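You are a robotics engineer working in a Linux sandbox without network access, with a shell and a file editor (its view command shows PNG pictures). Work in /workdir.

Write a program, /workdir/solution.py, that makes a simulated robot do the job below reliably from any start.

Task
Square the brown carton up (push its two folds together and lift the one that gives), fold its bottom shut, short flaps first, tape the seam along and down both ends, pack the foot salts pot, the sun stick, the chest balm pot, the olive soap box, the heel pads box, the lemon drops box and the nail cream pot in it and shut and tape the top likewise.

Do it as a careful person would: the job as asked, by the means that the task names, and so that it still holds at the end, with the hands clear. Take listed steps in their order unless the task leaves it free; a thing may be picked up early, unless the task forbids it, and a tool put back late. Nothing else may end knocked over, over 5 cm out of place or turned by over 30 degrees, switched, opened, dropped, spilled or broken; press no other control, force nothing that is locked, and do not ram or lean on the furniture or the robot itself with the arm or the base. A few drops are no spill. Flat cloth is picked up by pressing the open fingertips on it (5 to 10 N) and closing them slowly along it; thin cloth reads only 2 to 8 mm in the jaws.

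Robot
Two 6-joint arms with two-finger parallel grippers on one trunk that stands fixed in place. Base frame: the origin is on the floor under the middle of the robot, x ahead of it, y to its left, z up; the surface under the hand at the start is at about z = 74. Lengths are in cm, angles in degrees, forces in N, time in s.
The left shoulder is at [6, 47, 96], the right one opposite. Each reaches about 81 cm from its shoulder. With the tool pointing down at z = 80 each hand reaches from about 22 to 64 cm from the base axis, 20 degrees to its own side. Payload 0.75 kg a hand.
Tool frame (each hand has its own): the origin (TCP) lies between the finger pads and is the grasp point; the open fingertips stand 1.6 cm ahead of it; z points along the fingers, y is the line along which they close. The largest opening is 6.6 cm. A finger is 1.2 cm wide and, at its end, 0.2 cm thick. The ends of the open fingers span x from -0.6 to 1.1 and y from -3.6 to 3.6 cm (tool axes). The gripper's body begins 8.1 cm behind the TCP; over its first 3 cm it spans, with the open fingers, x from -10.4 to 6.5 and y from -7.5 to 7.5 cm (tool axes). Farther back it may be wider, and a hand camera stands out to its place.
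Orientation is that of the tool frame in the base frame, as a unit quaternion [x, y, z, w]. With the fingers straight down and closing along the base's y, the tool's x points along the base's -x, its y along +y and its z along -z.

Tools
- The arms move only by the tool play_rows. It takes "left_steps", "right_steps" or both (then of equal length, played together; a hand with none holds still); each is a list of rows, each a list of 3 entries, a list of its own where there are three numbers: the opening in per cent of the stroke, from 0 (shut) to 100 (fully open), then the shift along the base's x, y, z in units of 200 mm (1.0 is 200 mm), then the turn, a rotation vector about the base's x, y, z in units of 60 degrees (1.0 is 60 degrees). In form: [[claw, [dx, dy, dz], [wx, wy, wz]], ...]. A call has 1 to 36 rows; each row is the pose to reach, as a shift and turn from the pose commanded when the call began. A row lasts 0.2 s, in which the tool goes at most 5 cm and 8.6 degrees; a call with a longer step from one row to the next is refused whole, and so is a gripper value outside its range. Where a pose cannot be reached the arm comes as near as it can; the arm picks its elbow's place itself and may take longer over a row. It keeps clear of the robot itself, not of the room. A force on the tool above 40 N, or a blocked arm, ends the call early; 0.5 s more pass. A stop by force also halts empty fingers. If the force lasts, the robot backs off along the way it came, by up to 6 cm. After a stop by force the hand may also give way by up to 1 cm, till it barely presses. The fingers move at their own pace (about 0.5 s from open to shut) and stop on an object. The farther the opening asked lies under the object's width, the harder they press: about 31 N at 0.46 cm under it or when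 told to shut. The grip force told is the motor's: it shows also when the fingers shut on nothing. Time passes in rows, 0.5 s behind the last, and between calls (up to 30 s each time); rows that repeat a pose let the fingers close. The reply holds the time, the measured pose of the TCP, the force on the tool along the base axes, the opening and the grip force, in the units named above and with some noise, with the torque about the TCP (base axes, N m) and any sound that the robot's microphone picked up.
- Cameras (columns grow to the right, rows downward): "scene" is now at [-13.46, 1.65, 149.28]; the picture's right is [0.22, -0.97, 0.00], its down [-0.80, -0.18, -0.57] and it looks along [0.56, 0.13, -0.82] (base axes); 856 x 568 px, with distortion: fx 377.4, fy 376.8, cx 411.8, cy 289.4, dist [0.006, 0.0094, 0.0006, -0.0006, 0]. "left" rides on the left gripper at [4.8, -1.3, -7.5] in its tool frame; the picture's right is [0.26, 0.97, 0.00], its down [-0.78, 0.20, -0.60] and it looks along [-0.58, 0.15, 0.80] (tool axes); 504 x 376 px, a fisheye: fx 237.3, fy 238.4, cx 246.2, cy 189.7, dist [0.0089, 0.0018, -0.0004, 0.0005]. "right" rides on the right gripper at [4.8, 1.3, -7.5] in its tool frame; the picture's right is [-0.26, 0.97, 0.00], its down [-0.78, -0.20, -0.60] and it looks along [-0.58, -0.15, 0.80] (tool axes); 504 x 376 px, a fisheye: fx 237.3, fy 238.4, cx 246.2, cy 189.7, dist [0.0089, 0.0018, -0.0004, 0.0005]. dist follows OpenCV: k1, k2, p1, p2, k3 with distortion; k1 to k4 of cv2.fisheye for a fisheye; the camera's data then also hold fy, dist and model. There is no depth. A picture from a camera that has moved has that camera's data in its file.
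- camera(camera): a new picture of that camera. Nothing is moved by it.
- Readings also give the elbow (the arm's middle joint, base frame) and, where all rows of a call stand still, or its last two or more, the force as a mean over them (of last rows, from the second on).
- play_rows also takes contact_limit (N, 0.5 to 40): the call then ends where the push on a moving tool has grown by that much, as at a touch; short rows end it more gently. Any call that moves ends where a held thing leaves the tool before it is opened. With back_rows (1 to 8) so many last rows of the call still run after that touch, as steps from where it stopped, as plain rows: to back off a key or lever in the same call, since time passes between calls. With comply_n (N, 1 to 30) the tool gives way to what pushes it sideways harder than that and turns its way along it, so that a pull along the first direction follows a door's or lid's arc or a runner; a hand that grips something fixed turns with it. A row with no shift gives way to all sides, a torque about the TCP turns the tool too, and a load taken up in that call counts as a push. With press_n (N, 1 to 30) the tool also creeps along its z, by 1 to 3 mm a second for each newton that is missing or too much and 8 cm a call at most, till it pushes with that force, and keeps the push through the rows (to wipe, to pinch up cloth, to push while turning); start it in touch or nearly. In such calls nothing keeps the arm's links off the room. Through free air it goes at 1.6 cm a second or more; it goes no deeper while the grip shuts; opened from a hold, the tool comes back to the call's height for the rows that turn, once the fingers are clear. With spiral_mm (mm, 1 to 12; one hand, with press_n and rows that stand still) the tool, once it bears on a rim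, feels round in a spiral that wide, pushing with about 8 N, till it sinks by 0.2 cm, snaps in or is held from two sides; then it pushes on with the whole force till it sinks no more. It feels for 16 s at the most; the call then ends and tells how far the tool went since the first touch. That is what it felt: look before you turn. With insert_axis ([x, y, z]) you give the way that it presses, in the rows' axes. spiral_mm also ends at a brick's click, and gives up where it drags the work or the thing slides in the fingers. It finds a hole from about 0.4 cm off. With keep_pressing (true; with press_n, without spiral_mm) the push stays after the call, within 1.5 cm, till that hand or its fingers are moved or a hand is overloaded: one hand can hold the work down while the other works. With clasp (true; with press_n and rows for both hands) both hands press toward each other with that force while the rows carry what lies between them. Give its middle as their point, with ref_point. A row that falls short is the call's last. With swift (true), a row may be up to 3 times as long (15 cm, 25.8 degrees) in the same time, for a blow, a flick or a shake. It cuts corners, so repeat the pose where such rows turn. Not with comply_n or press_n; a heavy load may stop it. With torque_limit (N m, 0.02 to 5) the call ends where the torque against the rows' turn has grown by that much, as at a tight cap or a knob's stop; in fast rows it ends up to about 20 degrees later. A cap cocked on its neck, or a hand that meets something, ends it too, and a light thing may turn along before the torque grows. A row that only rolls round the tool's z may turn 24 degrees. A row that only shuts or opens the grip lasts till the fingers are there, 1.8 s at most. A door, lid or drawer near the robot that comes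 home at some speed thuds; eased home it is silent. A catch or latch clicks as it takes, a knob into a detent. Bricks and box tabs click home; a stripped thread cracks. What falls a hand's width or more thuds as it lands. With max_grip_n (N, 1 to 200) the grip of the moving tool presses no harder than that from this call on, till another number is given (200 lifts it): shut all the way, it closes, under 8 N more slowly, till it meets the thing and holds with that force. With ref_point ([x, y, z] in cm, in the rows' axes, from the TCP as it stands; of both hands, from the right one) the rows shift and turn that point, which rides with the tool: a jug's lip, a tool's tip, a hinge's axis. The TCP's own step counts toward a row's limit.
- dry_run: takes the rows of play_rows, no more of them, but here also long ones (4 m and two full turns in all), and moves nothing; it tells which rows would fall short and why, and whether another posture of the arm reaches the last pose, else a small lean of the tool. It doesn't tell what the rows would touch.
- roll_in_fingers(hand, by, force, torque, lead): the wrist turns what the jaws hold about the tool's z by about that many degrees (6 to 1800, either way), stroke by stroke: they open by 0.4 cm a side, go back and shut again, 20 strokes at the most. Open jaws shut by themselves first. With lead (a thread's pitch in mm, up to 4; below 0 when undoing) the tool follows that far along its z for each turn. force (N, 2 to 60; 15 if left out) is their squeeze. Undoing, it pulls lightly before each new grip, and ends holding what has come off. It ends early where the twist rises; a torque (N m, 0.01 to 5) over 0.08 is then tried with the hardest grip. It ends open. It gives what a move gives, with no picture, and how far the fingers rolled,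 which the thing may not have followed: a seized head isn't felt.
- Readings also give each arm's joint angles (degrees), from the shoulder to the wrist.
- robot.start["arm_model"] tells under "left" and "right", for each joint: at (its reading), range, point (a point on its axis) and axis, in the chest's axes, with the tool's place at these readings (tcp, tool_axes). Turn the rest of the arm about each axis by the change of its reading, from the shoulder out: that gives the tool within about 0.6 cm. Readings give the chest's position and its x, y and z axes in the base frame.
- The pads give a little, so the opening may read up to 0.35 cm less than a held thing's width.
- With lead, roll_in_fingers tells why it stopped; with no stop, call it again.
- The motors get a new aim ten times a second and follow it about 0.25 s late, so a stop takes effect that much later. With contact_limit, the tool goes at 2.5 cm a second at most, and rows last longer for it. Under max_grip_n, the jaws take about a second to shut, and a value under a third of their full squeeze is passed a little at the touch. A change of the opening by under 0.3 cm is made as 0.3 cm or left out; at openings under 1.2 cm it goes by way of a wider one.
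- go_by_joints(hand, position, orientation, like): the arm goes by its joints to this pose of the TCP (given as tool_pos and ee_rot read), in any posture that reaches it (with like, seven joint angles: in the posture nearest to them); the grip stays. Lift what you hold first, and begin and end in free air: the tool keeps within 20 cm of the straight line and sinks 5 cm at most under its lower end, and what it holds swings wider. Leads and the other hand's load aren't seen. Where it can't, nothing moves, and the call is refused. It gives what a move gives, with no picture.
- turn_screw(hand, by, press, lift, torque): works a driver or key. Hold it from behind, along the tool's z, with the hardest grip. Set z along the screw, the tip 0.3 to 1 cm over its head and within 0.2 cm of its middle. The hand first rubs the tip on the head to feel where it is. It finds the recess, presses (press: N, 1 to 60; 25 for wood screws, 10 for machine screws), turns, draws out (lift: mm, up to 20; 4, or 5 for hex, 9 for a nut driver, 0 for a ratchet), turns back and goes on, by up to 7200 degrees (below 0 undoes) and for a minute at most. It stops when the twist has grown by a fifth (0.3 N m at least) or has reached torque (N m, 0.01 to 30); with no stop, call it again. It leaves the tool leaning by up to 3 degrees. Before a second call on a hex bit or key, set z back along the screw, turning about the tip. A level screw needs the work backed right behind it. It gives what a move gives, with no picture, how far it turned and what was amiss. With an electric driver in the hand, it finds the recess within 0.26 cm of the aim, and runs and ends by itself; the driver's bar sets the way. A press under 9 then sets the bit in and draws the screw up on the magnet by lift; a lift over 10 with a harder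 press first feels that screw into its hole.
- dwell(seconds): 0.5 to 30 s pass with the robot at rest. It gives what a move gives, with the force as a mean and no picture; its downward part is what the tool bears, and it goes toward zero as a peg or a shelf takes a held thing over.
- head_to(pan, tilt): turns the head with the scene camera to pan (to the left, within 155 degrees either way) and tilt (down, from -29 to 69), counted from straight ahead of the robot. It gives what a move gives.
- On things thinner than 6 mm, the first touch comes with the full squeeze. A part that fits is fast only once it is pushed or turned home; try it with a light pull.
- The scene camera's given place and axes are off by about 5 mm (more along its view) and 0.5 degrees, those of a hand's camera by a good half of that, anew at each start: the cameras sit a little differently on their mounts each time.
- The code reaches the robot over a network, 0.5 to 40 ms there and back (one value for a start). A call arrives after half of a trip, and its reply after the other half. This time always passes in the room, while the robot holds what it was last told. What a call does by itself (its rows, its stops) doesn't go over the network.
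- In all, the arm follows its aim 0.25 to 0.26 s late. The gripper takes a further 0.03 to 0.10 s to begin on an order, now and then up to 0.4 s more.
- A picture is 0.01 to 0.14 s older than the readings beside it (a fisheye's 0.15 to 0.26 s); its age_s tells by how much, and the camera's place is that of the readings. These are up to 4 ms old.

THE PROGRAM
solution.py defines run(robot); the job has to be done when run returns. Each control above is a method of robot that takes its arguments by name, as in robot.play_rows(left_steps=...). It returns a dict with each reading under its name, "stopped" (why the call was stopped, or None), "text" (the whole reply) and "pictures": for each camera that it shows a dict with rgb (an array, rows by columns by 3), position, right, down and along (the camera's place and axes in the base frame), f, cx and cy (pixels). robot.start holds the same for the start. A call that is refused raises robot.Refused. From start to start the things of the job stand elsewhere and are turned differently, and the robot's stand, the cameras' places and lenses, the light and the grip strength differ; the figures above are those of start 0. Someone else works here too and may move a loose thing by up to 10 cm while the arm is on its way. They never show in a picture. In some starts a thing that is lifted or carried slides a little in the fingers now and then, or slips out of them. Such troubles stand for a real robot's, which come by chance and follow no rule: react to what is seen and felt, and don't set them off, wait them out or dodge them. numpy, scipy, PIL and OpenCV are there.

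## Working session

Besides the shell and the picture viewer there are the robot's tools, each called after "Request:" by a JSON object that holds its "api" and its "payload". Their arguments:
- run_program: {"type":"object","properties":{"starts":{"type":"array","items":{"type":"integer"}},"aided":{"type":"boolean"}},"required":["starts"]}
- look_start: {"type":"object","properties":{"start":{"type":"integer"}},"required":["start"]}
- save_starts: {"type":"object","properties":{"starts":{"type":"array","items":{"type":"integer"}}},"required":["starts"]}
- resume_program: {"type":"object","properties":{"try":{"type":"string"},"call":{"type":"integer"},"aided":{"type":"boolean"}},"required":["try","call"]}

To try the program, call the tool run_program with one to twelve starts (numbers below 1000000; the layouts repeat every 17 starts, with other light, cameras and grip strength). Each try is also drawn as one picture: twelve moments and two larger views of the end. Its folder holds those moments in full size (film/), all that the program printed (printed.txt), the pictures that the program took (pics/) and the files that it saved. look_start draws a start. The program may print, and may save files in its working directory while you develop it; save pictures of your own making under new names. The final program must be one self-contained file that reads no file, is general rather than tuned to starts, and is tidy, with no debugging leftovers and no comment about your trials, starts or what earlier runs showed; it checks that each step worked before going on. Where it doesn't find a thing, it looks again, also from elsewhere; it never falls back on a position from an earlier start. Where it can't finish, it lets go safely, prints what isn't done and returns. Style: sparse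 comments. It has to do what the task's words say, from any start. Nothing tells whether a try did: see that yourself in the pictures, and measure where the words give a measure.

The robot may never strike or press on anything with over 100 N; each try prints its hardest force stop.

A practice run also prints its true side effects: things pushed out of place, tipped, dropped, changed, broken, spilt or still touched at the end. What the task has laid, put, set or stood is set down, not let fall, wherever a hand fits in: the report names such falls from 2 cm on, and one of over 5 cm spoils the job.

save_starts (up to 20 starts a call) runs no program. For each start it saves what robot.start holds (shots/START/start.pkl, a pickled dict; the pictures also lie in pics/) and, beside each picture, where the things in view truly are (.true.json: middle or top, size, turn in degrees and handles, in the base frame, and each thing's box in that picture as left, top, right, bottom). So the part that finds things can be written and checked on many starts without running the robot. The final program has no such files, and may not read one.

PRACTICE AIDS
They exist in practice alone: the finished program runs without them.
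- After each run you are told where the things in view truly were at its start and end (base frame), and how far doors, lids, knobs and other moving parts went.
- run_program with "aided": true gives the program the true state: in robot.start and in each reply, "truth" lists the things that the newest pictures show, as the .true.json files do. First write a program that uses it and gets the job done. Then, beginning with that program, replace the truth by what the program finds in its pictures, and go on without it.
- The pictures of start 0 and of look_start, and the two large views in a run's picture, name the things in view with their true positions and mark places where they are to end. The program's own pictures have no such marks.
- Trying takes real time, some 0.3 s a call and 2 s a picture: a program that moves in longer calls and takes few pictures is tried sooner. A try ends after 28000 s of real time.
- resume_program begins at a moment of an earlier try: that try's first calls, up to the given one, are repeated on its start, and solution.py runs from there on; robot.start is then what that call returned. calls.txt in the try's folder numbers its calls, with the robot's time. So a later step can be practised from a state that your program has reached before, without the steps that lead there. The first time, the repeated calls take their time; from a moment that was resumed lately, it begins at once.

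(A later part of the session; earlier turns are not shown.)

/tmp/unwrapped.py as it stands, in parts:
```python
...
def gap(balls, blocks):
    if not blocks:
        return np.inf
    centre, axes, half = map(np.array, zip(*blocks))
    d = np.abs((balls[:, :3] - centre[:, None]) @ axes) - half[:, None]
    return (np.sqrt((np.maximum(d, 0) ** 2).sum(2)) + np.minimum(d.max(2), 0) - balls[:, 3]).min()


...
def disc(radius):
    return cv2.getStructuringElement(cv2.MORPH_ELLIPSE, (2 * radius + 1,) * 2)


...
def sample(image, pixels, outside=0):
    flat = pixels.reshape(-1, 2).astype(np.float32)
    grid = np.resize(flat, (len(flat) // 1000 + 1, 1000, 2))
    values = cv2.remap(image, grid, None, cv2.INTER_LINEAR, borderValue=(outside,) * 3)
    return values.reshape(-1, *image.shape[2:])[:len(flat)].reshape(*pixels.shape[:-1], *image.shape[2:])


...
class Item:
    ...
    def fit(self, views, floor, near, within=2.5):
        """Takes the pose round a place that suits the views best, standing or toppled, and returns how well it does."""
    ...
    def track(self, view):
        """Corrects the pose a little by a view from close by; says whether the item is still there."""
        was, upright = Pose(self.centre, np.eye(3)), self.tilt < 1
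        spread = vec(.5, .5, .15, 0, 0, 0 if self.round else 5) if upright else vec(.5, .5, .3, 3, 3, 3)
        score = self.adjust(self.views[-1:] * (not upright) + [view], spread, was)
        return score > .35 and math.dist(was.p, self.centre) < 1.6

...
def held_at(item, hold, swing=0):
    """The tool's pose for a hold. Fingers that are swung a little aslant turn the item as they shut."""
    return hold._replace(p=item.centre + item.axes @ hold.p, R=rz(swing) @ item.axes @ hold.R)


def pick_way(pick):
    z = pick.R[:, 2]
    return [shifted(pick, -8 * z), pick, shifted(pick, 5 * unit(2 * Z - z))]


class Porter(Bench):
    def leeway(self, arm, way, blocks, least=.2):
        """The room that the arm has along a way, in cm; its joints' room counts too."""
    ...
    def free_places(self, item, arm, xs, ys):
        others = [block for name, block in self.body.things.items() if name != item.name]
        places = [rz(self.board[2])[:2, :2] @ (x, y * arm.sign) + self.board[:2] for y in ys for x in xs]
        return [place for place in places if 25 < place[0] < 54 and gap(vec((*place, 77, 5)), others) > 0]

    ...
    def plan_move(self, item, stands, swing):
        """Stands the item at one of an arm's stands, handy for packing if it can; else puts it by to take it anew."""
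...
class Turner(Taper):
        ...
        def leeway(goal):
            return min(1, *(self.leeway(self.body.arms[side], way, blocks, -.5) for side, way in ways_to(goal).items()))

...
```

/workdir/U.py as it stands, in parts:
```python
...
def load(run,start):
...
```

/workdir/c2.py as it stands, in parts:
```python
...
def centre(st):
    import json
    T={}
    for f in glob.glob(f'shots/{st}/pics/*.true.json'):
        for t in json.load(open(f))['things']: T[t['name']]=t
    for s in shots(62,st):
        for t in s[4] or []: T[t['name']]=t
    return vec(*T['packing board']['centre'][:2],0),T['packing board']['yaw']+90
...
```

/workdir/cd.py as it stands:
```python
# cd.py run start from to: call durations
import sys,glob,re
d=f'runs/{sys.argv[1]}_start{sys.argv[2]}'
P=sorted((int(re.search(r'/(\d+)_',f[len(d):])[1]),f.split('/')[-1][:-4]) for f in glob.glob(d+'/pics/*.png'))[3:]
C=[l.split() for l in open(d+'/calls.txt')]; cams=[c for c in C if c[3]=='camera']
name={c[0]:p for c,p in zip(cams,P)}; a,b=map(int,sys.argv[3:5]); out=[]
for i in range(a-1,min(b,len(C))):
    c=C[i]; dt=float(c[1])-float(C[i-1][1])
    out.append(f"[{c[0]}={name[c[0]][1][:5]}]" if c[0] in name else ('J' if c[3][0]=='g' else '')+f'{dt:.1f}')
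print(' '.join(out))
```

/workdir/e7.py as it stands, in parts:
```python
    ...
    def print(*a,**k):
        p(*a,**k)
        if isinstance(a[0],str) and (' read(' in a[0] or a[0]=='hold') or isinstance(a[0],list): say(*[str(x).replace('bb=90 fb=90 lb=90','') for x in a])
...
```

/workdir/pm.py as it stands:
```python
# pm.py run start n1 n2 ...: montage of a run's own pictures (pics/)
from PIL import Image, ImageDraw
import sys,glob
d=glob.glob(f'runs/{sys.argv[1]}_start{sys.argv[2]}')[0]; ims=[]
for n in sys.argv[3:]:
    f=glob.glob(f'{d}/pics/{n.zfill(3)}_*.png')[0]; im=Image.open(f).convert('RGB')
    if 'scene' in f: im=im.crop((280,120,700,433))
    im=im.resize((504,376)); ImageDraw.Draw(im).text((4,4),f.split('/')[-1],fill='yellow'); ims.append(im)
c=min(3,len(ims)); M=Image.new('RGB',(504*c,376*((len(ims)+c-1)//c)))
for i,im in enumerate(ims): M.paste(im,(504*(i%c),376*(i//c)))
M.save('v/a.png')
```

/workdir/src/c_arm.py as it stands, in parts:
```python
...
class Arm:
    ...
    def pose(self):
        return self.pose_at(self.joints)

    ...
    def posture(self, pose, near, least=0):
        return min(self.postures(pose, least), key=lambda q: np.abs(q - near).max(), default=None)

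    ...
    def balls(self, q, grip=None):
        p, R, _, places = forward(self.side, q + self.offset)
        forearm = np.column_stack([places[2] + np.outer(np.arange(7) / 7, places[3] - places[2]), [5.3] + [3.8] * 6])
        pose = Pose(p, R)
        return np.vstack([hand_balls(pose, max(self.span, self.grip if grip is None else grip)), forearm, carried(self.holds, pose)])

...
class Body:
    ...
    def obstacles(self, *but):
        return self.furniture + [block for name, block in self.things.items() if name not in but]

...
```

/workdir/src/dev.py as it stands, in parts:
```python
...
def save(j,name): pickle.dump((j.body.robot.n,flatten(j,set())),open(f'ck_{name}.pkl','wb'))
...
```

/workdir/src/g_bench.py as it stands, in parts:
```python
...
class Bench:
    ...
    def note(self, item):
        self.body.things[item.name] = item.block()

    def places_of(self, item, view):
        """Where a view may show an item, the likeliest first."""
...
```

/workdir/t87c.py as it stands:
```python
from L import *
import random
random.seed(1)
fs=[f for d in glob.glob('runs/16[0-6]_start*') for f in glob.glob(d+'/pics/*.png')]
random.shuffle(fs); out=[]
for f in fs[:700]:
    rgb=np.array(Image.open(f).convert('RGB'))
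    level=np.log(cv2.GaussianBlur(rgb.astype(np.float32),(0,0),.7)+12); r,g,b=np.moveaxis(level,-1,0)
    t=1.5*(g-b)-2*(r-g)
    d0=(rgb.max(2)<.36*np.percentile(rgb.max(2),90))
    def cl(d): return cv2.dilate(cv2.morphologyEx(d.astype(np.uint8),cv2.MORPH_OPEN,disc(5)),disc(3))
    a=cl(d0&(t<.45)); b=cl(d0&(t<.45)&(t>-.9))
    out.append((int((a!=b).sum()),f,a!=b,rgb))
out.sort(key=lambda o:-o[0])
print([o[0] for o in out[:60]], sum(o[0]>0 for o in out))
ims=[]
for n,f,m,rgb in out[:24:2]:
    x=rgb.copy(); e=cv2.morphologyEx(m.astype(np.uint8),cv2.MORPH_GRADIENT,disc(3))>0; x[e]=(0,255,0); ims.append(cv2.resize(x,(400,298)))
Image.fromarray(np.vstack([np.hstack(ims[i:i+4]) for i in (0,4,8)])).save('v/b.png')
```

View /workdir/v/a.png

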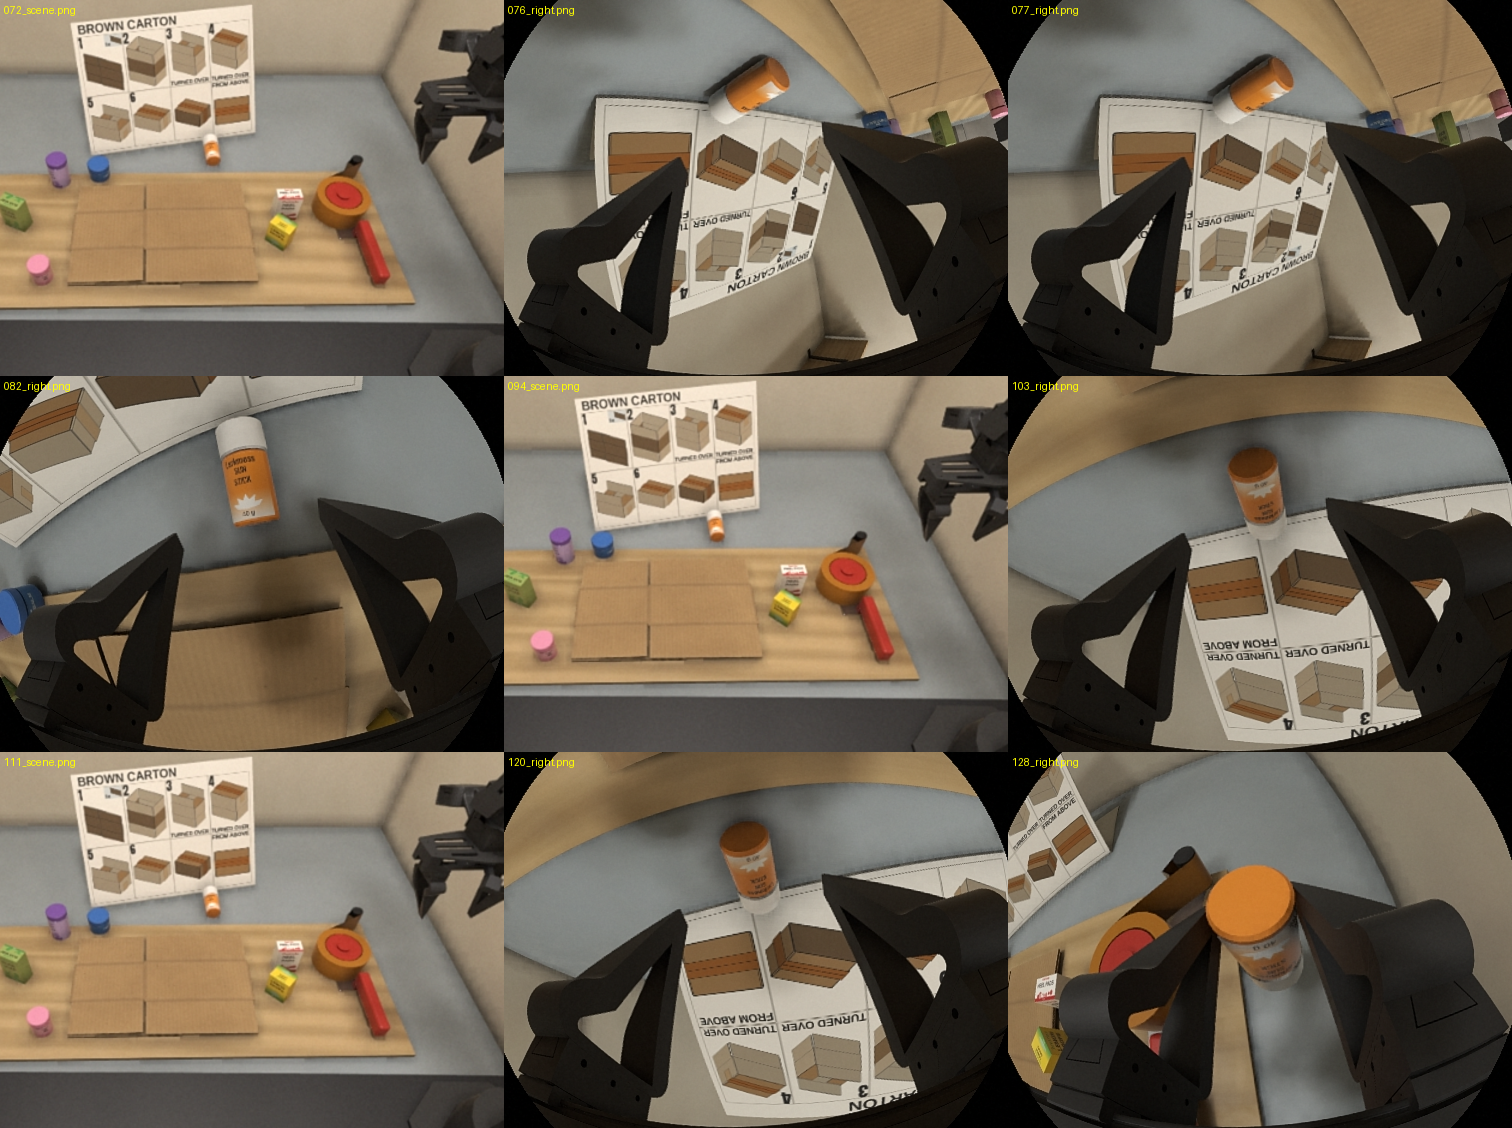

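```bash
cd /workdir && cat > t91.py <<'E'
from U import *
import sys
j,V=load(166,91)
it=j.items[1]
tr=json.load(open(glob.glob('shots/6/pics/*scene*.true.json')[0])) if glob.glob('shots/6/pics/*scene*.true.json') else None
print([t for t in (tr if isinstance(tr,list) else tr.get('things',[])) if 'sun' in str(t)])
for s,a,b,c in ((72,76,77,82),(94,97,98,103),(111,114,115,120)):
    sc=V(s); it.known=False
    pl=j.places_of(it,sc); it.centre,it.axes=pl[0]; place=it.centre
    vs=[sc,V(a),V(b)]
    score=it.fit(vs,j.floor,place); it.views=vs; j.note(it)
    st=lambda arm: j.free_places(it, arm, range(13, -17, -2), (42, 51.5)) + j.free_places(it, arm, (13, 11, -11, -13), (34.5,))
    mv=j.plan_move(it,st,0); p0=held_at(it,mv.hold)
    was=it.centre.copy(); ax=it.axes[:,2].copy(); v=V(c)
    l0=j.leeway(mv.arm,pick_way(p0),j.body.obstacles(it.name),-9)
    it.track(v); p1=held_at(it,mv.hold)
    l1=j.leeway(mv.arm,pick_way(p1),j.body.obstacles(it.name),-9)
    q=mv.arm.posture(p1,mv.arm.q); B=mv.arm.balls(q,p1.grip)
    low=(it.centre+it.corners@it.axes.T)[:,2].min()
    print(s,round(score,2),was.round(2),ax.round(2),'->',it.centre.round(2),it.axes[:,2].round(2),'low',round(low,2),'pick',p0.p.round(1),p1.p.round(1),p1.R[:,2].round(2),'leeway',round(l0,2),round(l1,2),'q',q.round(),'tool now',mv.arm.pose.p.round(1))
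    print('   gaps',[round(gap(B,[k]),2) for k in j.body.obstacles(it.name)][:8])
E
python t91.py; sed -n '/^def padded/,/^$/p' src/*.py; sed -n '/    def take(self, reply/,/    def move/p' src/c_arm.py
```

```text
   [2.29] [1.17] (34.9,-42.2,77.1) [np.float64(3.98), np.float64(3.98), np.float64(3.75), np.float64(3.72)]
  outline (47.1,-38.9,-0.0) 28.13140159668135
  outline (46.9,-38.7,0.4,-0.2,2.1,0.1) 28.357828666243172
logger gunseen AttributeError("'Fake' object has no attribute 'T'")
[{'name': 'sun stick', 'centre': [65.7, -12.4, 75.7], 'size': [3.6, 3.6, 7.8], 'yaw': 92.0, 'tilt': 89, 'foot_top_z': [73.4, 78.0], 'box': [518, 224, 535, 241]}]
72 1.02 [ 65.56 -13.56  75.39] [ 1.    0.07 -0.  ] -> [ 65.59 -13.61  75.38] [ 1.    0.04 -0.01] low 73.56 pick [ 63.  -13.7  76.5] [ 63.  -13.6  76.5] [ 0.5  -0.09 -0.86] leeway 0.61 -1 q [ 35.  67.  38. -19.  54.  47.] tool now [ 60.  -13.3  83.4]
   gaps [np.float64(2.62), np.float64(0.43), np.float64(16.59), np.float64(61.74), np.float64(15.16), np.float64(65.64), np.float64(30.38), np.float64(5.91)]
def padded(balls):
    """All but the fingers keep some more distance."""
    return balls + np.outer(balls[:, 3] > 1.45, (0, 0, 0, .7))

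    def take(self, reply):
        for arm in self.arms.values():
            arm.read(reply)
            if reply['stopped']:
                arm.restart()
        self.sounds += str(reply.get('heard') or '').replace(',', ' ').split()
        return not reply['stopped']

    def go(self, speed=SPEED, spin=SPIN, hold=0, options=None, **ways):
        """Moves straight through poses, given for left, right or both. Ways of equal length keep step."""
        ways = {s: [self.arms[s].aim] + ([w] if isinstance(w, Pose) else list(w)) for s, w in ways.items()}
        counts = {s: [max(steps_between(a, b, speed, spin), math.ceil((pushing(b) - pushing(a)) / 3))
                      for a, b in zip(w, w[1:])] for s, w in ways.items()}
        if len({len(w) for w in ways.values()}) == 1:
            counts = dict.fromkeys(ways, np.max(list(counts.values()), 0))
        poses = {s: [between(a, b, (i + 1) / n) if i + 1 < n else b for a, b, n in zip(w, w[1:], counts[s]) for i in range(n)]
                 for s, w in ways.items()}
        for s, way in poses.items():
            for pose in way:
                if not self.arms[s].postures(pose, -3):
                    raise Failed(f'the {s} arm does not reach {pose.p.round()}')
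        last = {s: self.arms[s].sent for s in ways}
        rows = []
        for i in range(max(map(len, poses.values())) + hold):
            now = {s: self.arms[s].command(w[min(i, len(w) - 1)]) for s, w in poses.items()}
            n = max(steps_between(last[s], now[s], 4.9, 8.4) for s in now)
            rows += [{s: between(last[s], now[s], (j + 1) / n) for s in now} for j in range(n)]
            last = now
        return all(self.play(rows[i:i + 36], options or {}) for i in range(0, len(rows), 36))

    def move(self, arm, way, **how):Traceback (most recent call last):
  File "/workdir/t91.py", line 18, in <module>
    q=mv.arm.posture(p1,mv.arm.q); B=mv.arm.balls(q,p1.grip)
                                     ~~~~~~~~~~~~^^^^^^^^^^^
  File "<string>", line 388, in balls
TypeError: unsupported operand type(s) for +: 'NoneType' and 'float'
```

```bash
cd /workdir && grep -n "TABLE" src/*.py; grep -n "furniture" src/*.py; sed -n '/def balls(self, q/,/^$/p' src/c_arm.py; grep -n "FINGER\|HAND = \|HAND_" src/*.py | head; sed -i 's/q=mv.arm.posture(p1,mv.arm.q);/q=min(mv.arm.postures(p1,-5),key=lambda q:np.abs(q-mv.arm.q).max());/' t91.py; python t91.py | tail -7; python cd.py 166 91 68 108; python cd.py 165 74 60 110; cat runs/165_start74/printed.txt
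```

```text
src/b_space.py:5:TABLE, BOARD, BOOTH = 74.0, 74.9, 63
src/b_space.py:22:        ((-50, -99, 0), (120, 99, TABLE)), ((-50, -99, 0), (18.8, 99, 83.3)),
src/e_calib.py:55:        pixels = view.project(np.stack(np.broadcast_arrays(np.arange(30, 88)[:, None, None], ys, TABLE), -1))
src/g_bench.py:48:        board = Block(vec(*self.board[:2], TABLE), rz(self.board[2]), vec(17, 47, BOARD - TABLE))
src/g_bench.py:73:        return np.maximum(np.where(inside, CARTON_FLOOR, np.where(on_board, BOARD, TABLE)), slope)
src/b_space.py:19:def furniture(middle):
src/c_arm.py:168:        self.furniture = furniture(0)
src/c_arm.py:176:        return self.furniture + [block for name, block in self.things.items() if name not in but]
src/c_arm.py:259:        walls, options = self.furniture[-4:], []
src/g_bench.py:34:        body.furniture = furniture(find_booth(scene))
src/g_bench.py:49:        body.furniture = [board, *furniture(find_booth(scene))]
src/h_goods.py:191:            drop = min(gap(carried(arm.holds, arm.pose), body.furniture[:2]), 30)
src/j_tape.py:244:        carton, platform = self.body.things['carton'], self.body.furniture[2]
    def balls(self, q, grip=None):
        p, R, _, places = forward(self.side, q + self.offset)
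        forearm = np.column_stack([places[2] + np.outer(np.arange(7) / 7, places[3] - places[2]), [5.3] + [3.8] * 6])
        pose = Pose(p, R)
        return np.vstack([hand_balls(pose, max(self.span, self.grip if grip is None else grip)), forearm, carried(self.holds, pose)])

src/b_space.py:11:FINGERS = np.array([(x * (.5 + .13 * d), y * (.1 + .2 * d), TIP - d, .1 + .2 * d)
src/b_space.py:29:    balls = np.vstack([PALM, FINGERS + np.outer(np.sign(FINGERS[:, 1]), (0, grip / 2, 0, 0))]) if fingers else PALM
[{'name': 'sun stick', 'centre': [65.7, -12.4, 75.7], 'size': [3.6, 3.6, 7.8], 'yaw': 92.0, 'tilt': 89, 'foot_top_z': [73.4, 78.0], 'box': [518, 224, 535, 241]}]
72 1.02 [ 65.56 -13.56  75.39] [ 1.    0.07 -0.  ] -> [ 65.59 -13.61  75.38] [ 1.    0.04 -0.01] low 73.56 pick [ 63.  -13.7  76.5] [ 63.  -13.6  76.5] [ 0.5  -0.09 -0.86] leeway 0.61 -1 q [ 35.  67.  38. -19.  54.  47.] tool now [ 60.  -13.3  83.4]
   gaps [np.float64(2.62), np.float64(0.43), np.float64(16.59), np.float64(61.74), np.float64(15.16), np.float64(65.64), np.float64(30.38), np.float64(5.91)]
94 0.99 [ 65.51 -13.55  75.45] [ 1.    0.08 -0.01] -> [ 65.55 -13.58  75.46] [ 1.    0.04 -0.  ] low 73.69 pick [ 63.  -13.7  76.6] [ 63.  -13.4  76.6] [ 0.5  -0.17 -0.85] leeway 0.64 -1 q [ 37.  72.  29. -23.  62.  46.] tool now [ 59.1 -13.5  83.5]
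   gaps [np.float64(2.22), np.float64(0.16), np.float64(14.3), np.float64(60.14), np.float64(15.29), np.float64(64.72), np.float64(31.28), np.float64(5.92)]
111 1.03 [ 65.56 -13.57  75.41] [ 1.    0.08 -0.01] -> [ 65.56 -13.59  75.4 ] [ 1.    0.05 -0.01] low 73.59 pick [ 63.  -13.7  76.5] [ 63.  -13.6  76.5] [ 0.5  -0.07 -0.86] leeway 0.6 0.47 q [ 35.  66.  40. -19.  52.  47.] tool now [ 59.2 -13.3  83.5]
   gaps [np.float64(2.61), np.float64(0.47), np.float64(17.0), np.float64(61.91), np.float64(15.14), np.float64(65.78), np.float64(30.24), np.float64(5.98)]
[68=082_r] 2.8 0.8 1.1 0.7 J0.8 0.7 5.7 J0.8 0.7 [78=094_s] 4.8 0.8 [81=097_r] [82=098_r] 3.6 0.8 0.7 [86=103_r] 2.8 0.7 1.1 3.4 J0.7 0.7 [93=111_s] 4.9 0.7 [96=114_r] [97=115_r] 3.7 0.7 0.8 [101=120_r] 2.5 0.8 3.2 1.1 6.7 0.7 [108=128_r]
2.2 5.2 0.8 0.3 0.5 5.4 0.8 0.7 0.3 2.8 0.7 1.1 0.7 J0.8 0.7 5.8 J0.7 0.8 0.3 5.5 0.7 0.3 0.5 5.2 0.7 0.7 0.3 2.6 0.8 0.7 2.3 1.1 3.1 J1.2 2.1 0.7 0.3 1.9 0.7 1.5 1.1 1.5 2.4 J1.1 2.1 0.8 3.3 0.7 0.3 4.5 0.7
429 (13.5, 2.6, 54) read(0.4,12.5,2.7) true(-0.9,13.2,1.9) lean51 side0 droop42 box(1.7,0.6) bb=90 fb=90 lb=90
431 (15, 1.5, 66) read(0.6,14.1,1.9) true(-0.7,14.7,0.8) lean63 side1 droop42 box(1.7,0.6) bb=90 fb=90 lb=90
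433 (14.6, -1.6, 68) read(0.6,13.6,-1.1) true(-0.8,14.1,-2.1) lean65 side0 droop42 box(1.7,0.6) bb=90 fb=90 lb=90
435 (13.5, -1.1, 68) read(0.6,12.4,-1.1) true(-0.6,12.9,-2.1) lean66 side1 droop42 box(1.7,0.6) bb=90 fb=90 lb=90
437 (12.2, -0.9, 68, -9) read(0.7,11.0,-0.2) true(-1.1,12.5,-2.3) lean63 side-1 droop40 box(1.7,0.6) bb=90 fb=90 lb=90 rip
439 (12.2, -2.4, 68, -9, 3) read(0.5,11.0,-1.9) true(-1.2,12.7,-4.4) lean61 side-0 droop41 box(1.7,0.6) bb=90 fb=90 lb=90 rip
441 (14, -2.6, 38) read(-0.1,12.9,-2.4) true(-2.3,16.1,-3.9) lean29 side-3 droop39 box(1.7,0.6) bb=90 fb=90 lb=90 snap
443 (17, 7, 25) read(0.1,15.8,6.7) true(-1.5,18.9,5.9) lean18 side-1 droop41 box(1.7,0.6) bb=90 fb=90 lb=90
445 (-18, 7, 10) read(0.2,-19.0,6.5) true(0.3,-17.5,6.7) lean6 side2 droop44 box(1.7,0.6) bb=90 fb=90 lb=90
```

```bash
cd /workdir && cat runs/166_start90/printed.txt; python cd.py 166 91 108 165; python cd.py 166 90 60 300; python pm.py 166 91 142 146 153 161 164 171
```

```text
Once more: the lemon drops box slipped.
Once more: the right arm was stopped on its way.
Once more: the left arm finds no way to [29.  9. 85.].
The carton is packed, shut and taped.
[108=128_r] 1.6 0.8 0.7 1.5 1.1 1.6 6.1 0.8 3.3 J0.8 0.8 [120=142_l] 4.5 0.7 [123=146_l] 2.4 2.2 1.2 6.1 0.7 [129=153_l] 1.8 1.6 1.1 1.5 3.3 0.7 [136=161_l] 2.6 0.8 [139=164_l] 2.4 2.3 1.1 3.6 0.7 [145=171_l] 1.6 0.8 1.5 0.9 1.5 2.4 0.8 0.7 [154=180_l] 2.4 2.5 1.2 0.8 0.7 [160=187_l] 1.9 1.7 1.1 1.5 2.0
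[60=072_s] 5.2 0.7 [63=076_l] 3.1 0.7 [66=079_l] 2.4 2.3 1.1 4.6 0.7 [72=087_l] 1.9 0.7 0.7 1.5 1.1 1.7 2.3 0.7 3.6 0.7 [83=100_r] 4.5 0.7 3.2 0.8 0.9 0.7 [90=108_l] 2.4 0.7 3.1 1.6 1.7 J1.1 3.0 0.7 [99=119_l] 1.8 0.7 1.5 1.1 1.6 8.6 2.9 J1.1 2.7 0.7 [110=131_l] 2.5 0.7 0.7 0.7 [115=137_l] 2.4 0.7 2.5 1.1 3.5 0.7 [122=145_l] 1.8 0.7 1.5 1.1 1.5 1.8 0.6 3.4 0.7 [132=156_r] 1.9 0.7 [135=159_r] 2.9 0.7 0.7 0.7 [140=164_r] 2.4 0.7 3.1 1.1 5.2 0.8 [147=172_r] 1.7 0.7 0.9 1.6 1.1 1.5 2.3 0.7 3.4 0.7 [158=185_l] 2.4 0.7 0.7 [162=189_l] 2.3 0.7 2.9 1.1 3.7 0.7 [169=197_l] 2.1 0.7 1.7 1.1 1.5 2.2 0.7 4.2 0.7 [179=208_r] 2.5 0.7 0.7 [183=212_r] 2.4 0.7 3.1 1.1 2.5 1.1 1.1 0.7 J0.7 0.8 1.7 J0.7 0.7 [197=227_s] 3.4 0.7 [200=230_r] 1.7 0.7 [203=233_r] 4.3 0.7 [206=236_r] 2.4 2.9 1.1 1.9 0.7 [212=243_r] 1.8 1.7 1.1 1.5 7.3 0.7 0.8 [220=252_r] 2.4 3.1 1.1 3.3 3.4 0.7 1.6 0.9 0.9 1.1 6.5 0.7 [233=269_s] 3.6 0.8 [236=272_r] 2.3 J1.1 1.3 0.7 [241=277_r] 2.8 0.7 0.7 [245=281_r] 2.4 0.7 3.1 1.1 1.7 J1.1 5.3 0.7 [254=291_r] 1.9 0.7 1.5 1.1 1.5 4.9 0.7 3.5 0.7 [264=302_l] 2.7 0.7 0.8 0.7 [269=307_l] 2.3 3.1 1.1 4.6 0.7 [275=314_l] 1.8 0.7 1.5 1.1 1.5 2.0 0.7 [283=322_s] [284=323_s] 3.3 0.8 2.8 0.8 0.7 0.7 [291=330_s] 1.5 2.5 7.3 1.5 2.3 5.2 3.1 3.3 3.4
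```

```bash
cd /workdir && cat src/l_pack.py; sed -n '/def settle/,$p' src/c_arm.py
```

```text
# ---------------------------------------------------------------- packing

class Packer(Turner):
    def place_in_carton(self, item, hold, planned):
        """The tool's pose that stands the item at its place; it was to be held as planned, and is held so."""
        u, v, heading, _ = PLACES[item.name]
        R = self.carton.R @ rz(heading) @ LEANING @ planned.R.T @ hold.R
        return self.put_at(item, hold, R, (self.carton.centre + self.carton.R @ (u, v, 0))[:2], 1.1)

    def hand_over(self, item):
        """Stands the item where the right hand can take it for packing."""
        between_arms = [vec(max(26, self.board[0] - 13) + x, y) for x, y in ((0, 9), (0, 11), (2, 11), (0, 7))]
        right = self.free_places(item, self.right, (-8, -11, 6, 9, 3, 12), (26, 29, 23))
        self.shift(item, lambda arm: between_arms if arm is self.left else right)

    def put_in(self, item, planned):
        body, arm = self.body, self.right
        move = Move(0, arm, planned, self.place_in_carton(item, planned, planned), OVER_THE_FLAPS)
        with self.holding(item, move):
            view, hold = self.bring(item, move)
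            views = [self.look(), view]
            for view in views:
                view.hide(item.held(arm.pose, hold).block())
            self.note_carton(self.carton.fitted(views, (1, 1, 2, 0, 2, 1, 2, 1), reach=12)[0])  #D cartonlog(self, self.carton, 0, views)
            put = self.place_in_carton(item, hold, planned)
            body.move(arm, [shifted(put, up * Z)._replace(grip=0) for up in (OVER_THE_FLAPS, 10)], speed=2)
            body.settle(arm)
            self.set_down(item, move, hold, put)
        item.track(self.look(arm))
        body.move(arm, shifted(put, 15 * Z))

    def is_packed(self, item):
        highest = (item.centre + item.corners @ item.axes.T)[:, 2].max()
        return self.carton.encloses(item.centre) and highest < self.carton.top[2]

    def pack(self, item):
        hold = self.packing_hold(item)
        if hold is None:
            self.hand_over(item)
        else:
            self.put_in(item, hold)

    def pack_all(self):
        self.put_in_place()
        self.set_long_flaps(46, 35, 70)
        for item in sorted(self.items, key=lambda item: list(PLACES).index(item.name)):
            if not self.persevere(item, self.is_packed, self.pack):
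                raise Failed(f'the {item.name} could not be packed')
        for item in self.items:
            del self.body.things[item.name]
    def settle(self, *arms, within=.2):
        for _ in range(2):
            off = [arm for arm in arms if arm.learn() > within]
            if not off:
                break
            self.go(**{arm.side: arm.aim for arm in off})

    def hop(self, arm, q):
        """A short move by the joints: it crosses the straight wrist, and makes the commanded pose known again."""
        p, R = forward(arm.side, q)[:2]
        try:
            done = self.take(self.robot.go_by_joints(hand=arm.side, position=p.tolist(), like=np.insert(q, 2, 0).tolist(),
                                                     orientation=Rotation.from_matrix(R).as_quat().tolist()))
        except self.robot.Refused:
            return False
        if done:
            arm.sent, arm.q, arm.aim, arm.bias, arm.adrift = Pose(p, R), q, arm.pose_at(q), np.zeros(6), False
        return done

    def fit_postures(self, arm, pose, ahead):
        """The postures at a pose that suit the poses ahead, the best first."""
        walls, options = self.furniture[-4:], []
        for q in arm.postures(pose):
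            postures, least = arm.follow(q, ahead)
            if least > 0 and min(gap(arm.balls(posture), walls) for posture in postures[::2]) > .5:
                options.append((np.abs(q - arm.q).max() / 40 + 2 * (q[4] * arm.q[4] < 0) - min(least, 15), q))
        return [q for _, q in sorted(options, key=lambda option: option[0])]

    def stops_to(self, arm, goal, grip, wary):
        blocks, other = self.obstacles(), self.other(arm).balls(self.other(arm).q)

        def clearance(q):
            balls = arm.balls(q, grip)
            return min(gap(balls, blocks), gap_between(balls, other) - 1)

        ends = [(q, clearance(q) - .3) for q in (arm.q, goal)]

        def free(q):
            most, pace = (10, 3) if wary and abs(q[4]) < STRAIGHT_WRIST else (3, 15 if wary else 40)
            need = min(most, *(least + np.abs(q - end).max() / pace for end, least in ends))
            return room(q) > min(2, room(arm.q), room(goal)) - .1 and clearance(q) > need

        def rising(q):
            raised = [arm.posture(shifted(arm.pose_at(q), up * Z), q) for up in (8, 16)]
            return [via for via in raised if via is not None] + [vec(q0, -20, 80, *q[3:]) for q0 in (q[0], 15)]

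        return route(free, arm.q, goal, rising(arm.q) + rising(goal)[::-1])

    def travel(self, arm, pose, ahead=()):
        """Goes to a pose round everything that is known."""
        grip = arm.grip if pose.grip is None else pose.grip
        for wary, goal in itertools.product((True, False), self.fit_postures(arm, pose, ahead)):
            if np.abs(goal - arm.q).max() < .5 and grip == arm.grip:
                return
            stops = self.stops_to(arm, goal, grip, wary)
            if stops:
                break
        else:
            raise Failed(f'the {arm.side} arm finds no way to {pose.p.round()}')
        way = [a + (b - a) * t for a, b in zip([arm.q] + stops, stops)
               for t in np.linspace(0, 1, math.ceil(np.abs(b - a).max() / 1.5) + 1)[1:]] or [goal]
        if np.abs(goal - arm.q).max() > 30:
            arm.bias = np.zeros(6)
        if not self.along(arm, way, grip):
            raise Failed(f'the {arm.side} arm was stopped on its way')
        if arm.adrift:
            self.hop(arm, goal)
        self.move(arm, pose)

    def along(self, arm, way, grip):
        poses, last = [], arm.q
        for q, following in zip(way, way[1:] + [None]):
            if following is not None and abs(q[4]) < STRAIGHT_WRIST:
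                continue
            pose = arm.pose_at(q)._replace(grip=grip)
            if q[4] * last[4] < 0 or np.abs(q - last).max() > 14:
                if (poses and not self.move(arm, poses)) or not self.hop(arm, q):
                    return False
                poses, last = [], q
            elif following is None or abs(following[4]) < STRAIGHT_WRIST or np.abs(following - last).max() > 12 or \
                    steps_between(arm.pose_at(last), arm.pose_at(following), 4.4, 8) > 1:
                poses, last = poses + [pose], q
        return not poses or self.move(arm, poses, speed=4.5, spin=8.1)

    def look(self, arm=None):
        camera = arm.side if arm else 'scene'
        time.sleep(PICTURE_AGE)
        view = View(self.robot.camera(camera=camera)['pictures'][camera], self.wood.get(camera))
        view.p, view.R = arm.eye(view, arm.joints) if arm else view.nudged(self.head)
        return view
```

```bash
cd /workdir && python pm.py 166 90 208 212 227 233 236 243 252 269 277; cp v/a.png v/b.png; python cd.py 166 91 540 760
```

```text
2.4 0.7 [542=584_l] 1.5 0.7 1.5 1.2 1.5 2.7 0.8 4.5 0.7 0.7 0.7 [554=597_r] 2.4 0.9 2.9 1.1 2.7 0.7 [561=604_r] [562=605_s] 1.7 0.7 0.7 2.3 0.8 1.5 1.1 1.6 [571=614_r] 1.2 4.6 0.7 0.8 0.7 [577=620_r] 2.4 2.3 1.2 3.3 0.7 [583=626_r] [584=627_s] 1.7 0.7 0.7 2.4 0.7 1.5 1.1 1.6 [593=636_r] 1.3 2.8 0.7 0.7 0.8 [599=642_r] 2.4 0.7 3.1 1.1 8.2 1.9 0.7 [607=650_r] [608=651_s] 1.7 0.7 2.3 1.6 0.9 1.5 [615=658_r] 1.2 7.0 0.7 1.7 0.7 0.8 [622=665_l] 2.4 0.7 2.5 1.2 2.3 0.7 [629=672_l] 1.6 1.0 1.1 1.1 2.6 J0.7 0.7 0.8 J0.7 0.7 [640=683_s] 3.7 0.8 [643=686_l] 3.6 0.7 4.3 0.7 0.7 0.8 [650=693_r] 2.4 0.7 2.5 1.7 3.2 0.8 [657=700_r] [658=701_s] 1.6 0.8 0.7 2.3 0.7 1.6 1.1 1.5 [667=710_r] 1.2 2.8 0.8 1.9 0.7 0.7 [674=717_l] 2.3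 3.2 1.1 2.3 0.8 [680=723_l] 1.8 0.7 1.5 1.2 1.6 2.5 0.7 4.3 0.8 0.7 [691=734_r] 2.4 3.1 1.2 3.3 0.7 [697=740_r] [698=741_s] 1.7 0.7 0.8 2.4 0.8 1.5 1.1 1.6 [707=750_r] 1.2 8.0 0.7 0.7 0.7 [713=756_r] 2.4 3.2 1.1 4.3 0.7 [719=762_r] [720=763_s] 1.7 0.7 0.7 2.5 0.7 1.5 1.2 1.5 [729=772_r] 1.2 3.7 0.7 5.5 0.7 0.7 0.9 1.5 3.5 2.3 2.1 0.7 1.9 0.8 [744=787_s] [745=788_l] [746=789_r] 4.5 J1.2 1.1 0.8 2.7 0.7 0.8 0.7 5.9 4.9 3.7 1.6 J1.1 2.8
```

View /workdir/v/b.png

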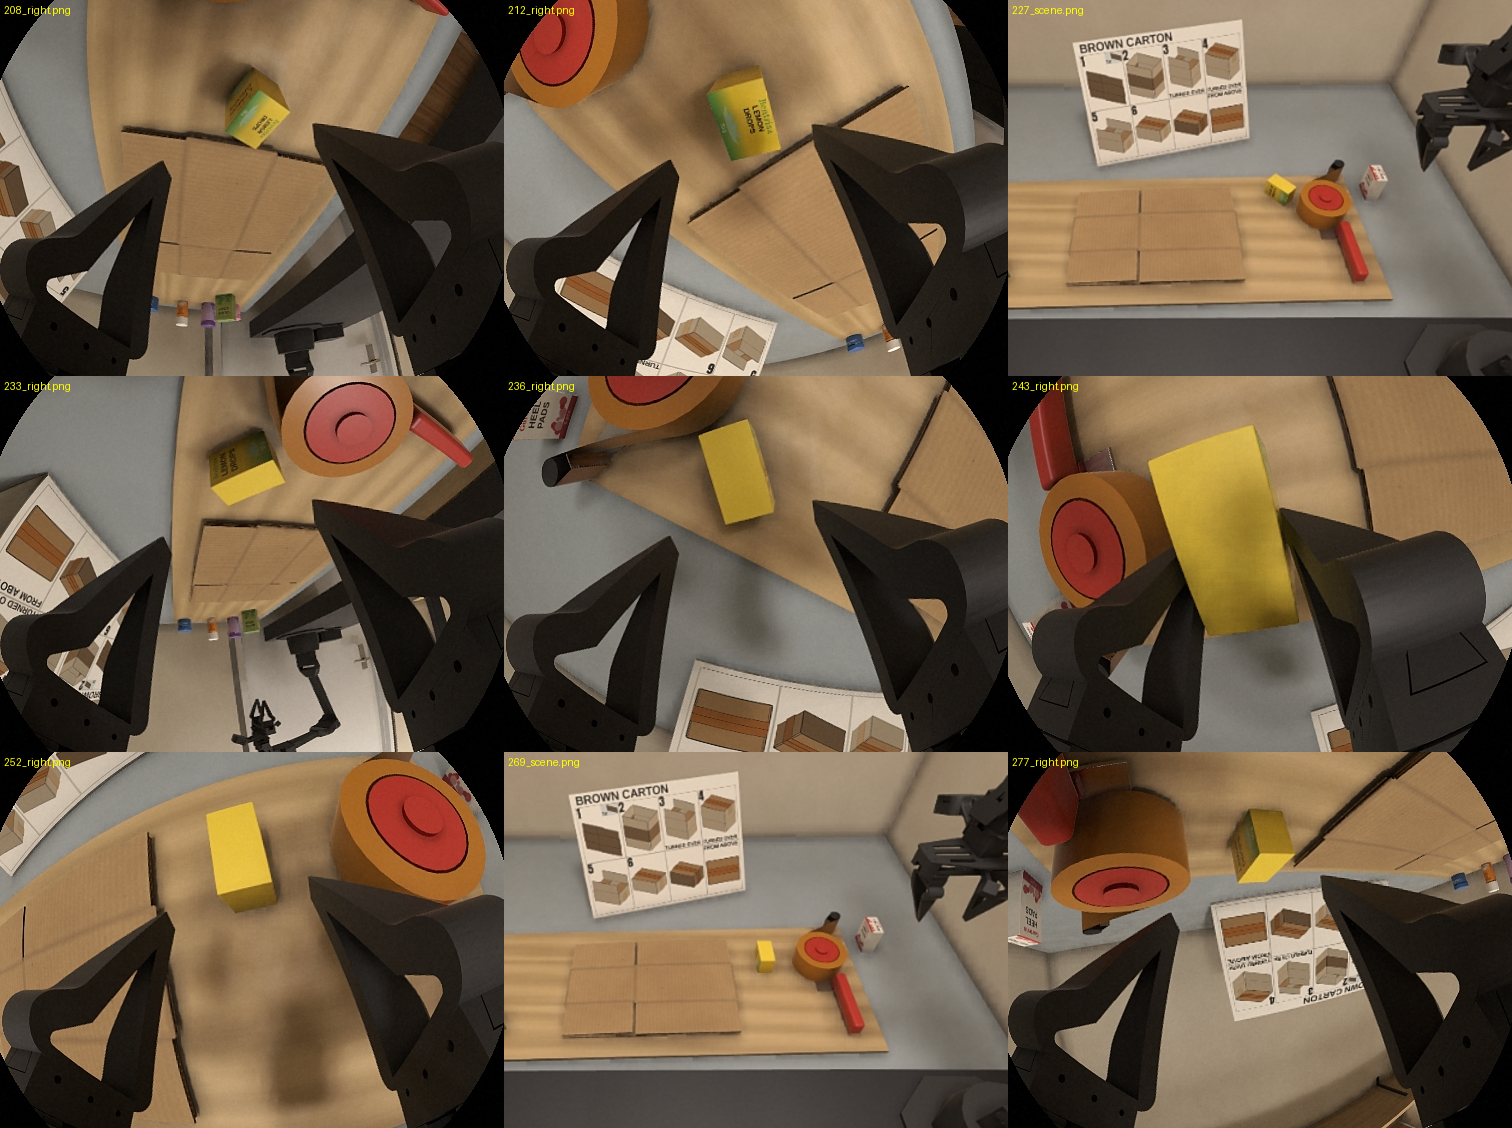

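```bash
cd /workdir && python pm.py 166 91 665 672 683 686 693 700; grep -n "^63[0-4] \|^62[5-9] " runs/166_start91/calls.txt | cut -c1-200
```

```text
625:625 1029.6 s play_rows
626:626 1030.8 s play_rows
627:627 1033.1 s play_rows
628:628 1033.8 s play_rows
629:629 1034.1 s camera
630:630 1035.7 s play_rows
631:631 1036.7 s play_rows
632:632 1037.8 s play_rows
633:633 1038.9 s play_rows
634:634 1041.5 s play_rows
```

View /workdir/v/a.png

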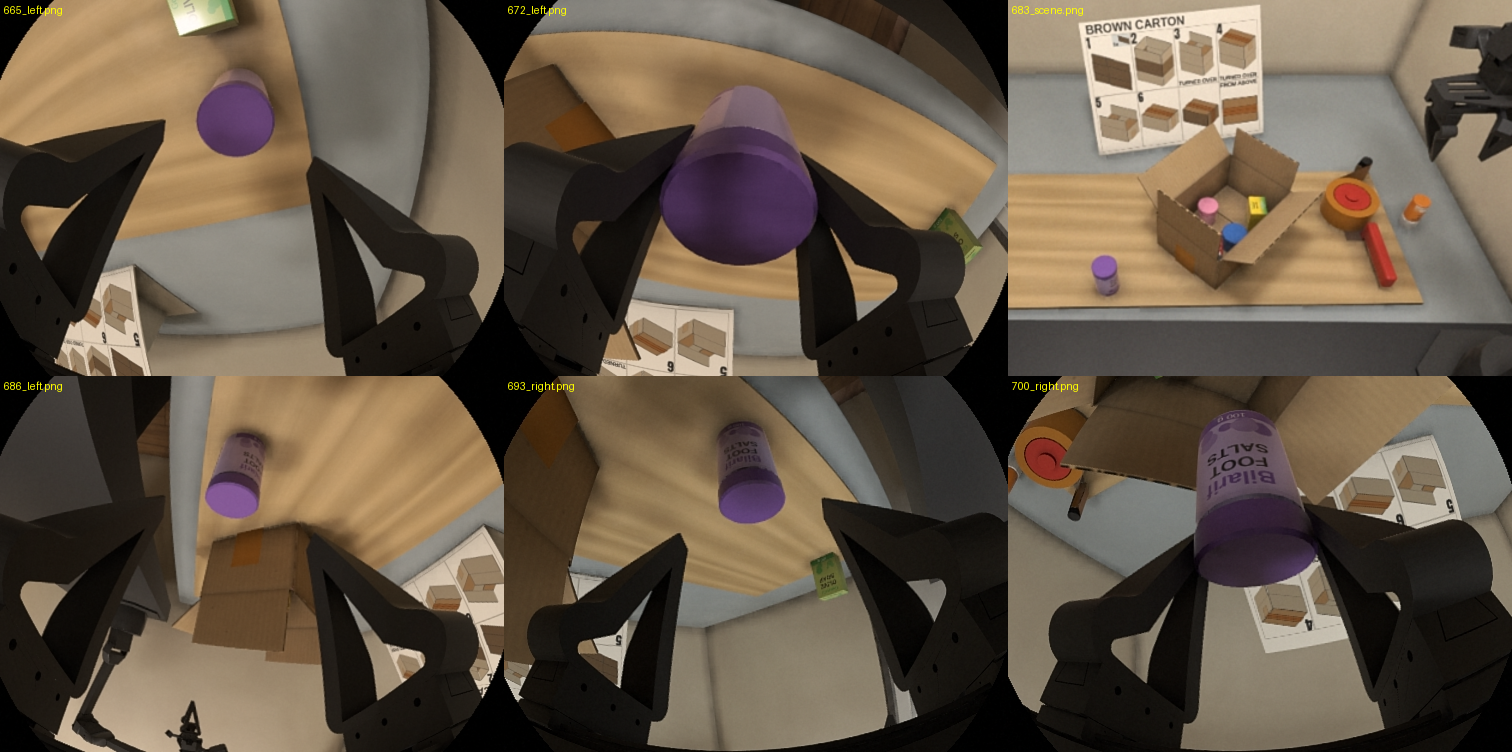

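```bash
cd /workdir && sed -e 's/a=cl(d0&(t<.45)); b=cl(d0&(t<.45)&(t>-.9))/a=cl(d0\&(t<.45)\&(t>-.9)); b=cl(d0\&(t<.45)\&(t>-.9)\&(1.5*(g-b)+2*(r-g)>-.7))/' -e 's/fs\[:700\]/fs[:1200]/' t87c.py > t87d.py && python t87d.py
```

```text
[2907, 2745, 2368, 1906, 1587, 1472, 1302, 1250, 1220, 910, 784, 753, 735, 602, 558, 519, 467, 434, 421, 387, 303, 301, 264, 230, 230, 213, 156, 122, 102, 102, 61, 56, 56, 47, 44, 39, 25, 23, 21, 21, 18, 18, 17, 16, 15, 14, 14, 13, 13, 12, 12, 11, 11, 9, 9, 9, 9, 9, 9, 7] 77
```

View /workdir/v/b.png

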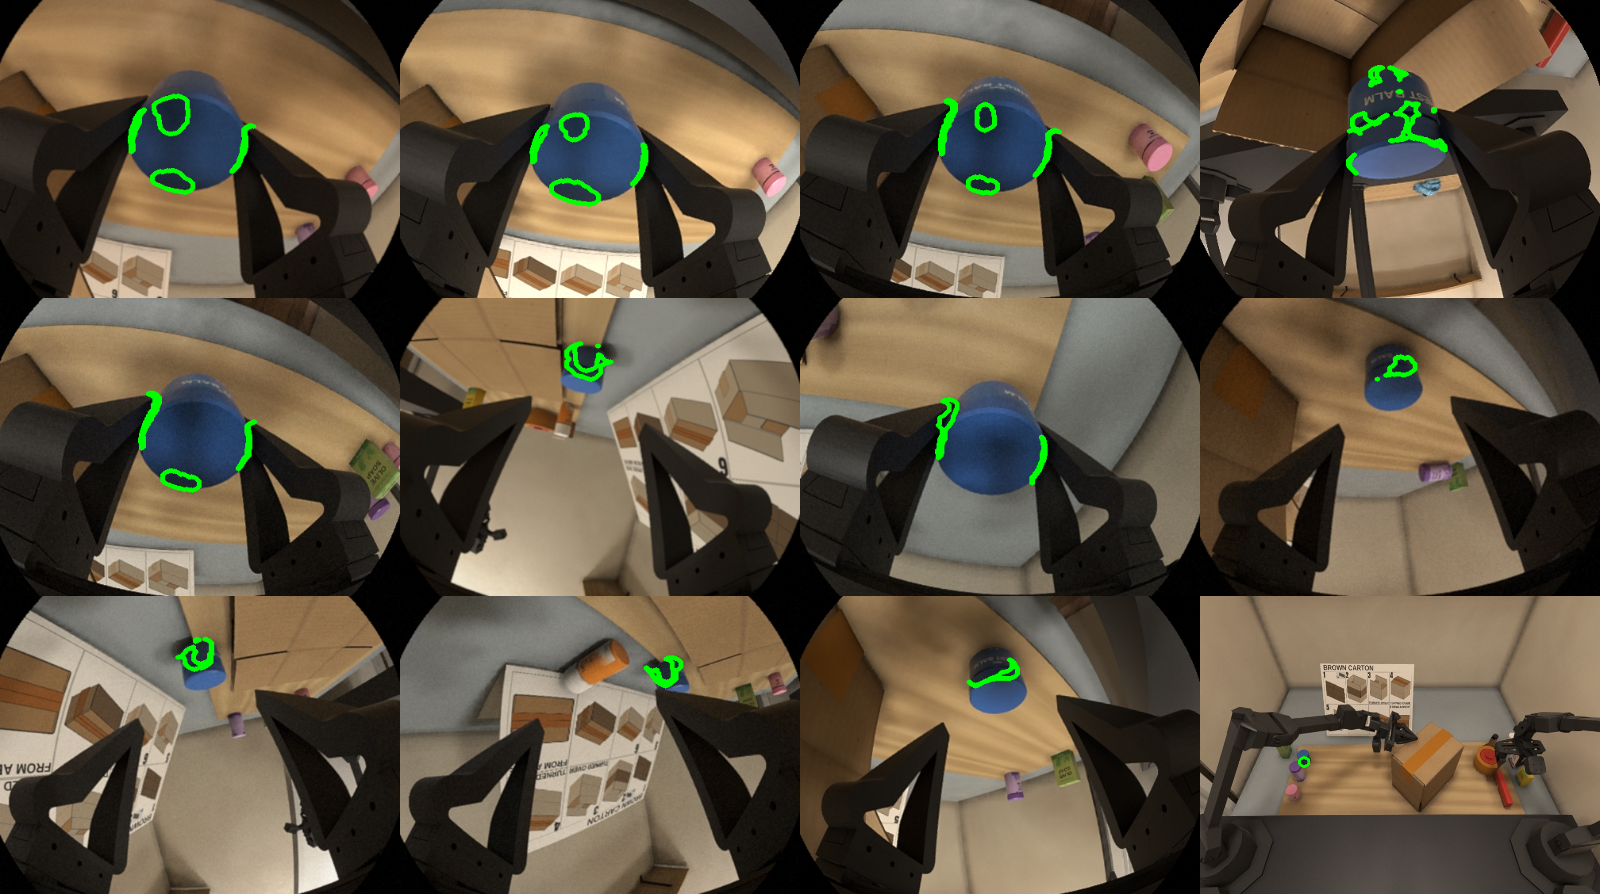

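```bash
cd /workdir && cat > t87e.py <<'E'
from L import *
import random
random.seed(2)
ds={}
for d in glob.glob('runs/1[4-6]*_start*'):
    if len(glob.glob(d+'/pics/*.png'))>60: ds[d.split('start')[1]]=d
fs=[f for d in ds.values() for f in random.sample(glob.glob(d+'/pics/*.png'),20)]+glob.glob('shots/*/pics/*.png')
print(len(ds),len(fs)); out=[]; lows=[]
for f in fs:
    rgb=np.array(Image.open(f).convert('RGB'))
    level=np.log(cv2.GaussianBlur(rgb.astype(np.float32),(0,0),.7)+12); r,g,b=np.moveaxis(level,-1,0)
    t=1.5*(g-b)-2*(r-g); t2=1.5*(g-b)
    d0=(rgb.max(2)<.36*np.percentile(rgb.max(2),90))
    def cl(d): return cv2.dilate(cv2.morphologyEx(d.astype(np.uint8),cv2.MORPH_OPEN,disc(5)),disc(3))
    a=cl(d0&(t<.45)); c=cl(d0&(t<.45)&(t2>-.35))
    if a.sum()>5000: lows.append((round(float(np.median(t2[a>0])),2),round(float(np.percentile(t2[a>0],10)),2),f))
    out.append((int((a!=c).sum()),f,a!=c,rgb)); out.sort(key=lambda o:-o[0]); out=out[:90]
print(sorted(lows)[:6]); print([o[0] for o in out])
ims=[]
for n,f,m,rgb in out[:90:3]:
    x=rgb.copy(); e=cv2.morphologyEx(m.astype(np.uint8),cv2.MORPH_GRADIENT,disc(2))>0; x[e]=(0,255,0); ims.append(cv2.resize(x,(250,186),interpolation=cv2.INTER_AREA))
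Image.fromarray(np.vstack([np.hstack(ims[i:i+6]) for i in range(0,30,6)])).save('v/b.png')
E
python t87e.py
```

```text
58 1211
[(0.04, -0.03, 'runs/161_start84/pics/009_scene.png'), (0.04, -0.02, 'runs/161_start84/pics/327_scene.png'), (0.04, -0.02, 'runs/161_start84/pics/354_scene.png'), (0.04, -0.02, 'runs/161_start84/pics/366_scene.png'), (0.04, -0.02, 'runs/161_start84/pics/378_scene.png'), (0.04, -0.02, 'runs/161_start84/pics/417_scene.png')]
[6042, 5830, 5528, 5197, 5135, 5114, 4590, 4422, 4397, 4372, 4224, 4137, 4065, 3705, 3425, 3420, 3406, 3300, 3029, 3009, 2904, 2891, 2728, 2277, 2126, 2120, 2052, 1984, 1979, 1946, 1876, 1736, 1447, 1440, 1433, 1332, 1105, 1076, 1057, 997, 972, 933, 915, 912, 881, 876, 876, 846, 844, 831, 824, 798, 694, 689, 666, 655, 650, 589, 556, 531, 522, 500, 485, 480, 459, 447, 441, 403, 357, 338, 318, 312, 311, 308, 306, 291, 275, 262, 255, 232, 227, 224, 205, 173, 170, 146, 143, 138, 95, 93]
```

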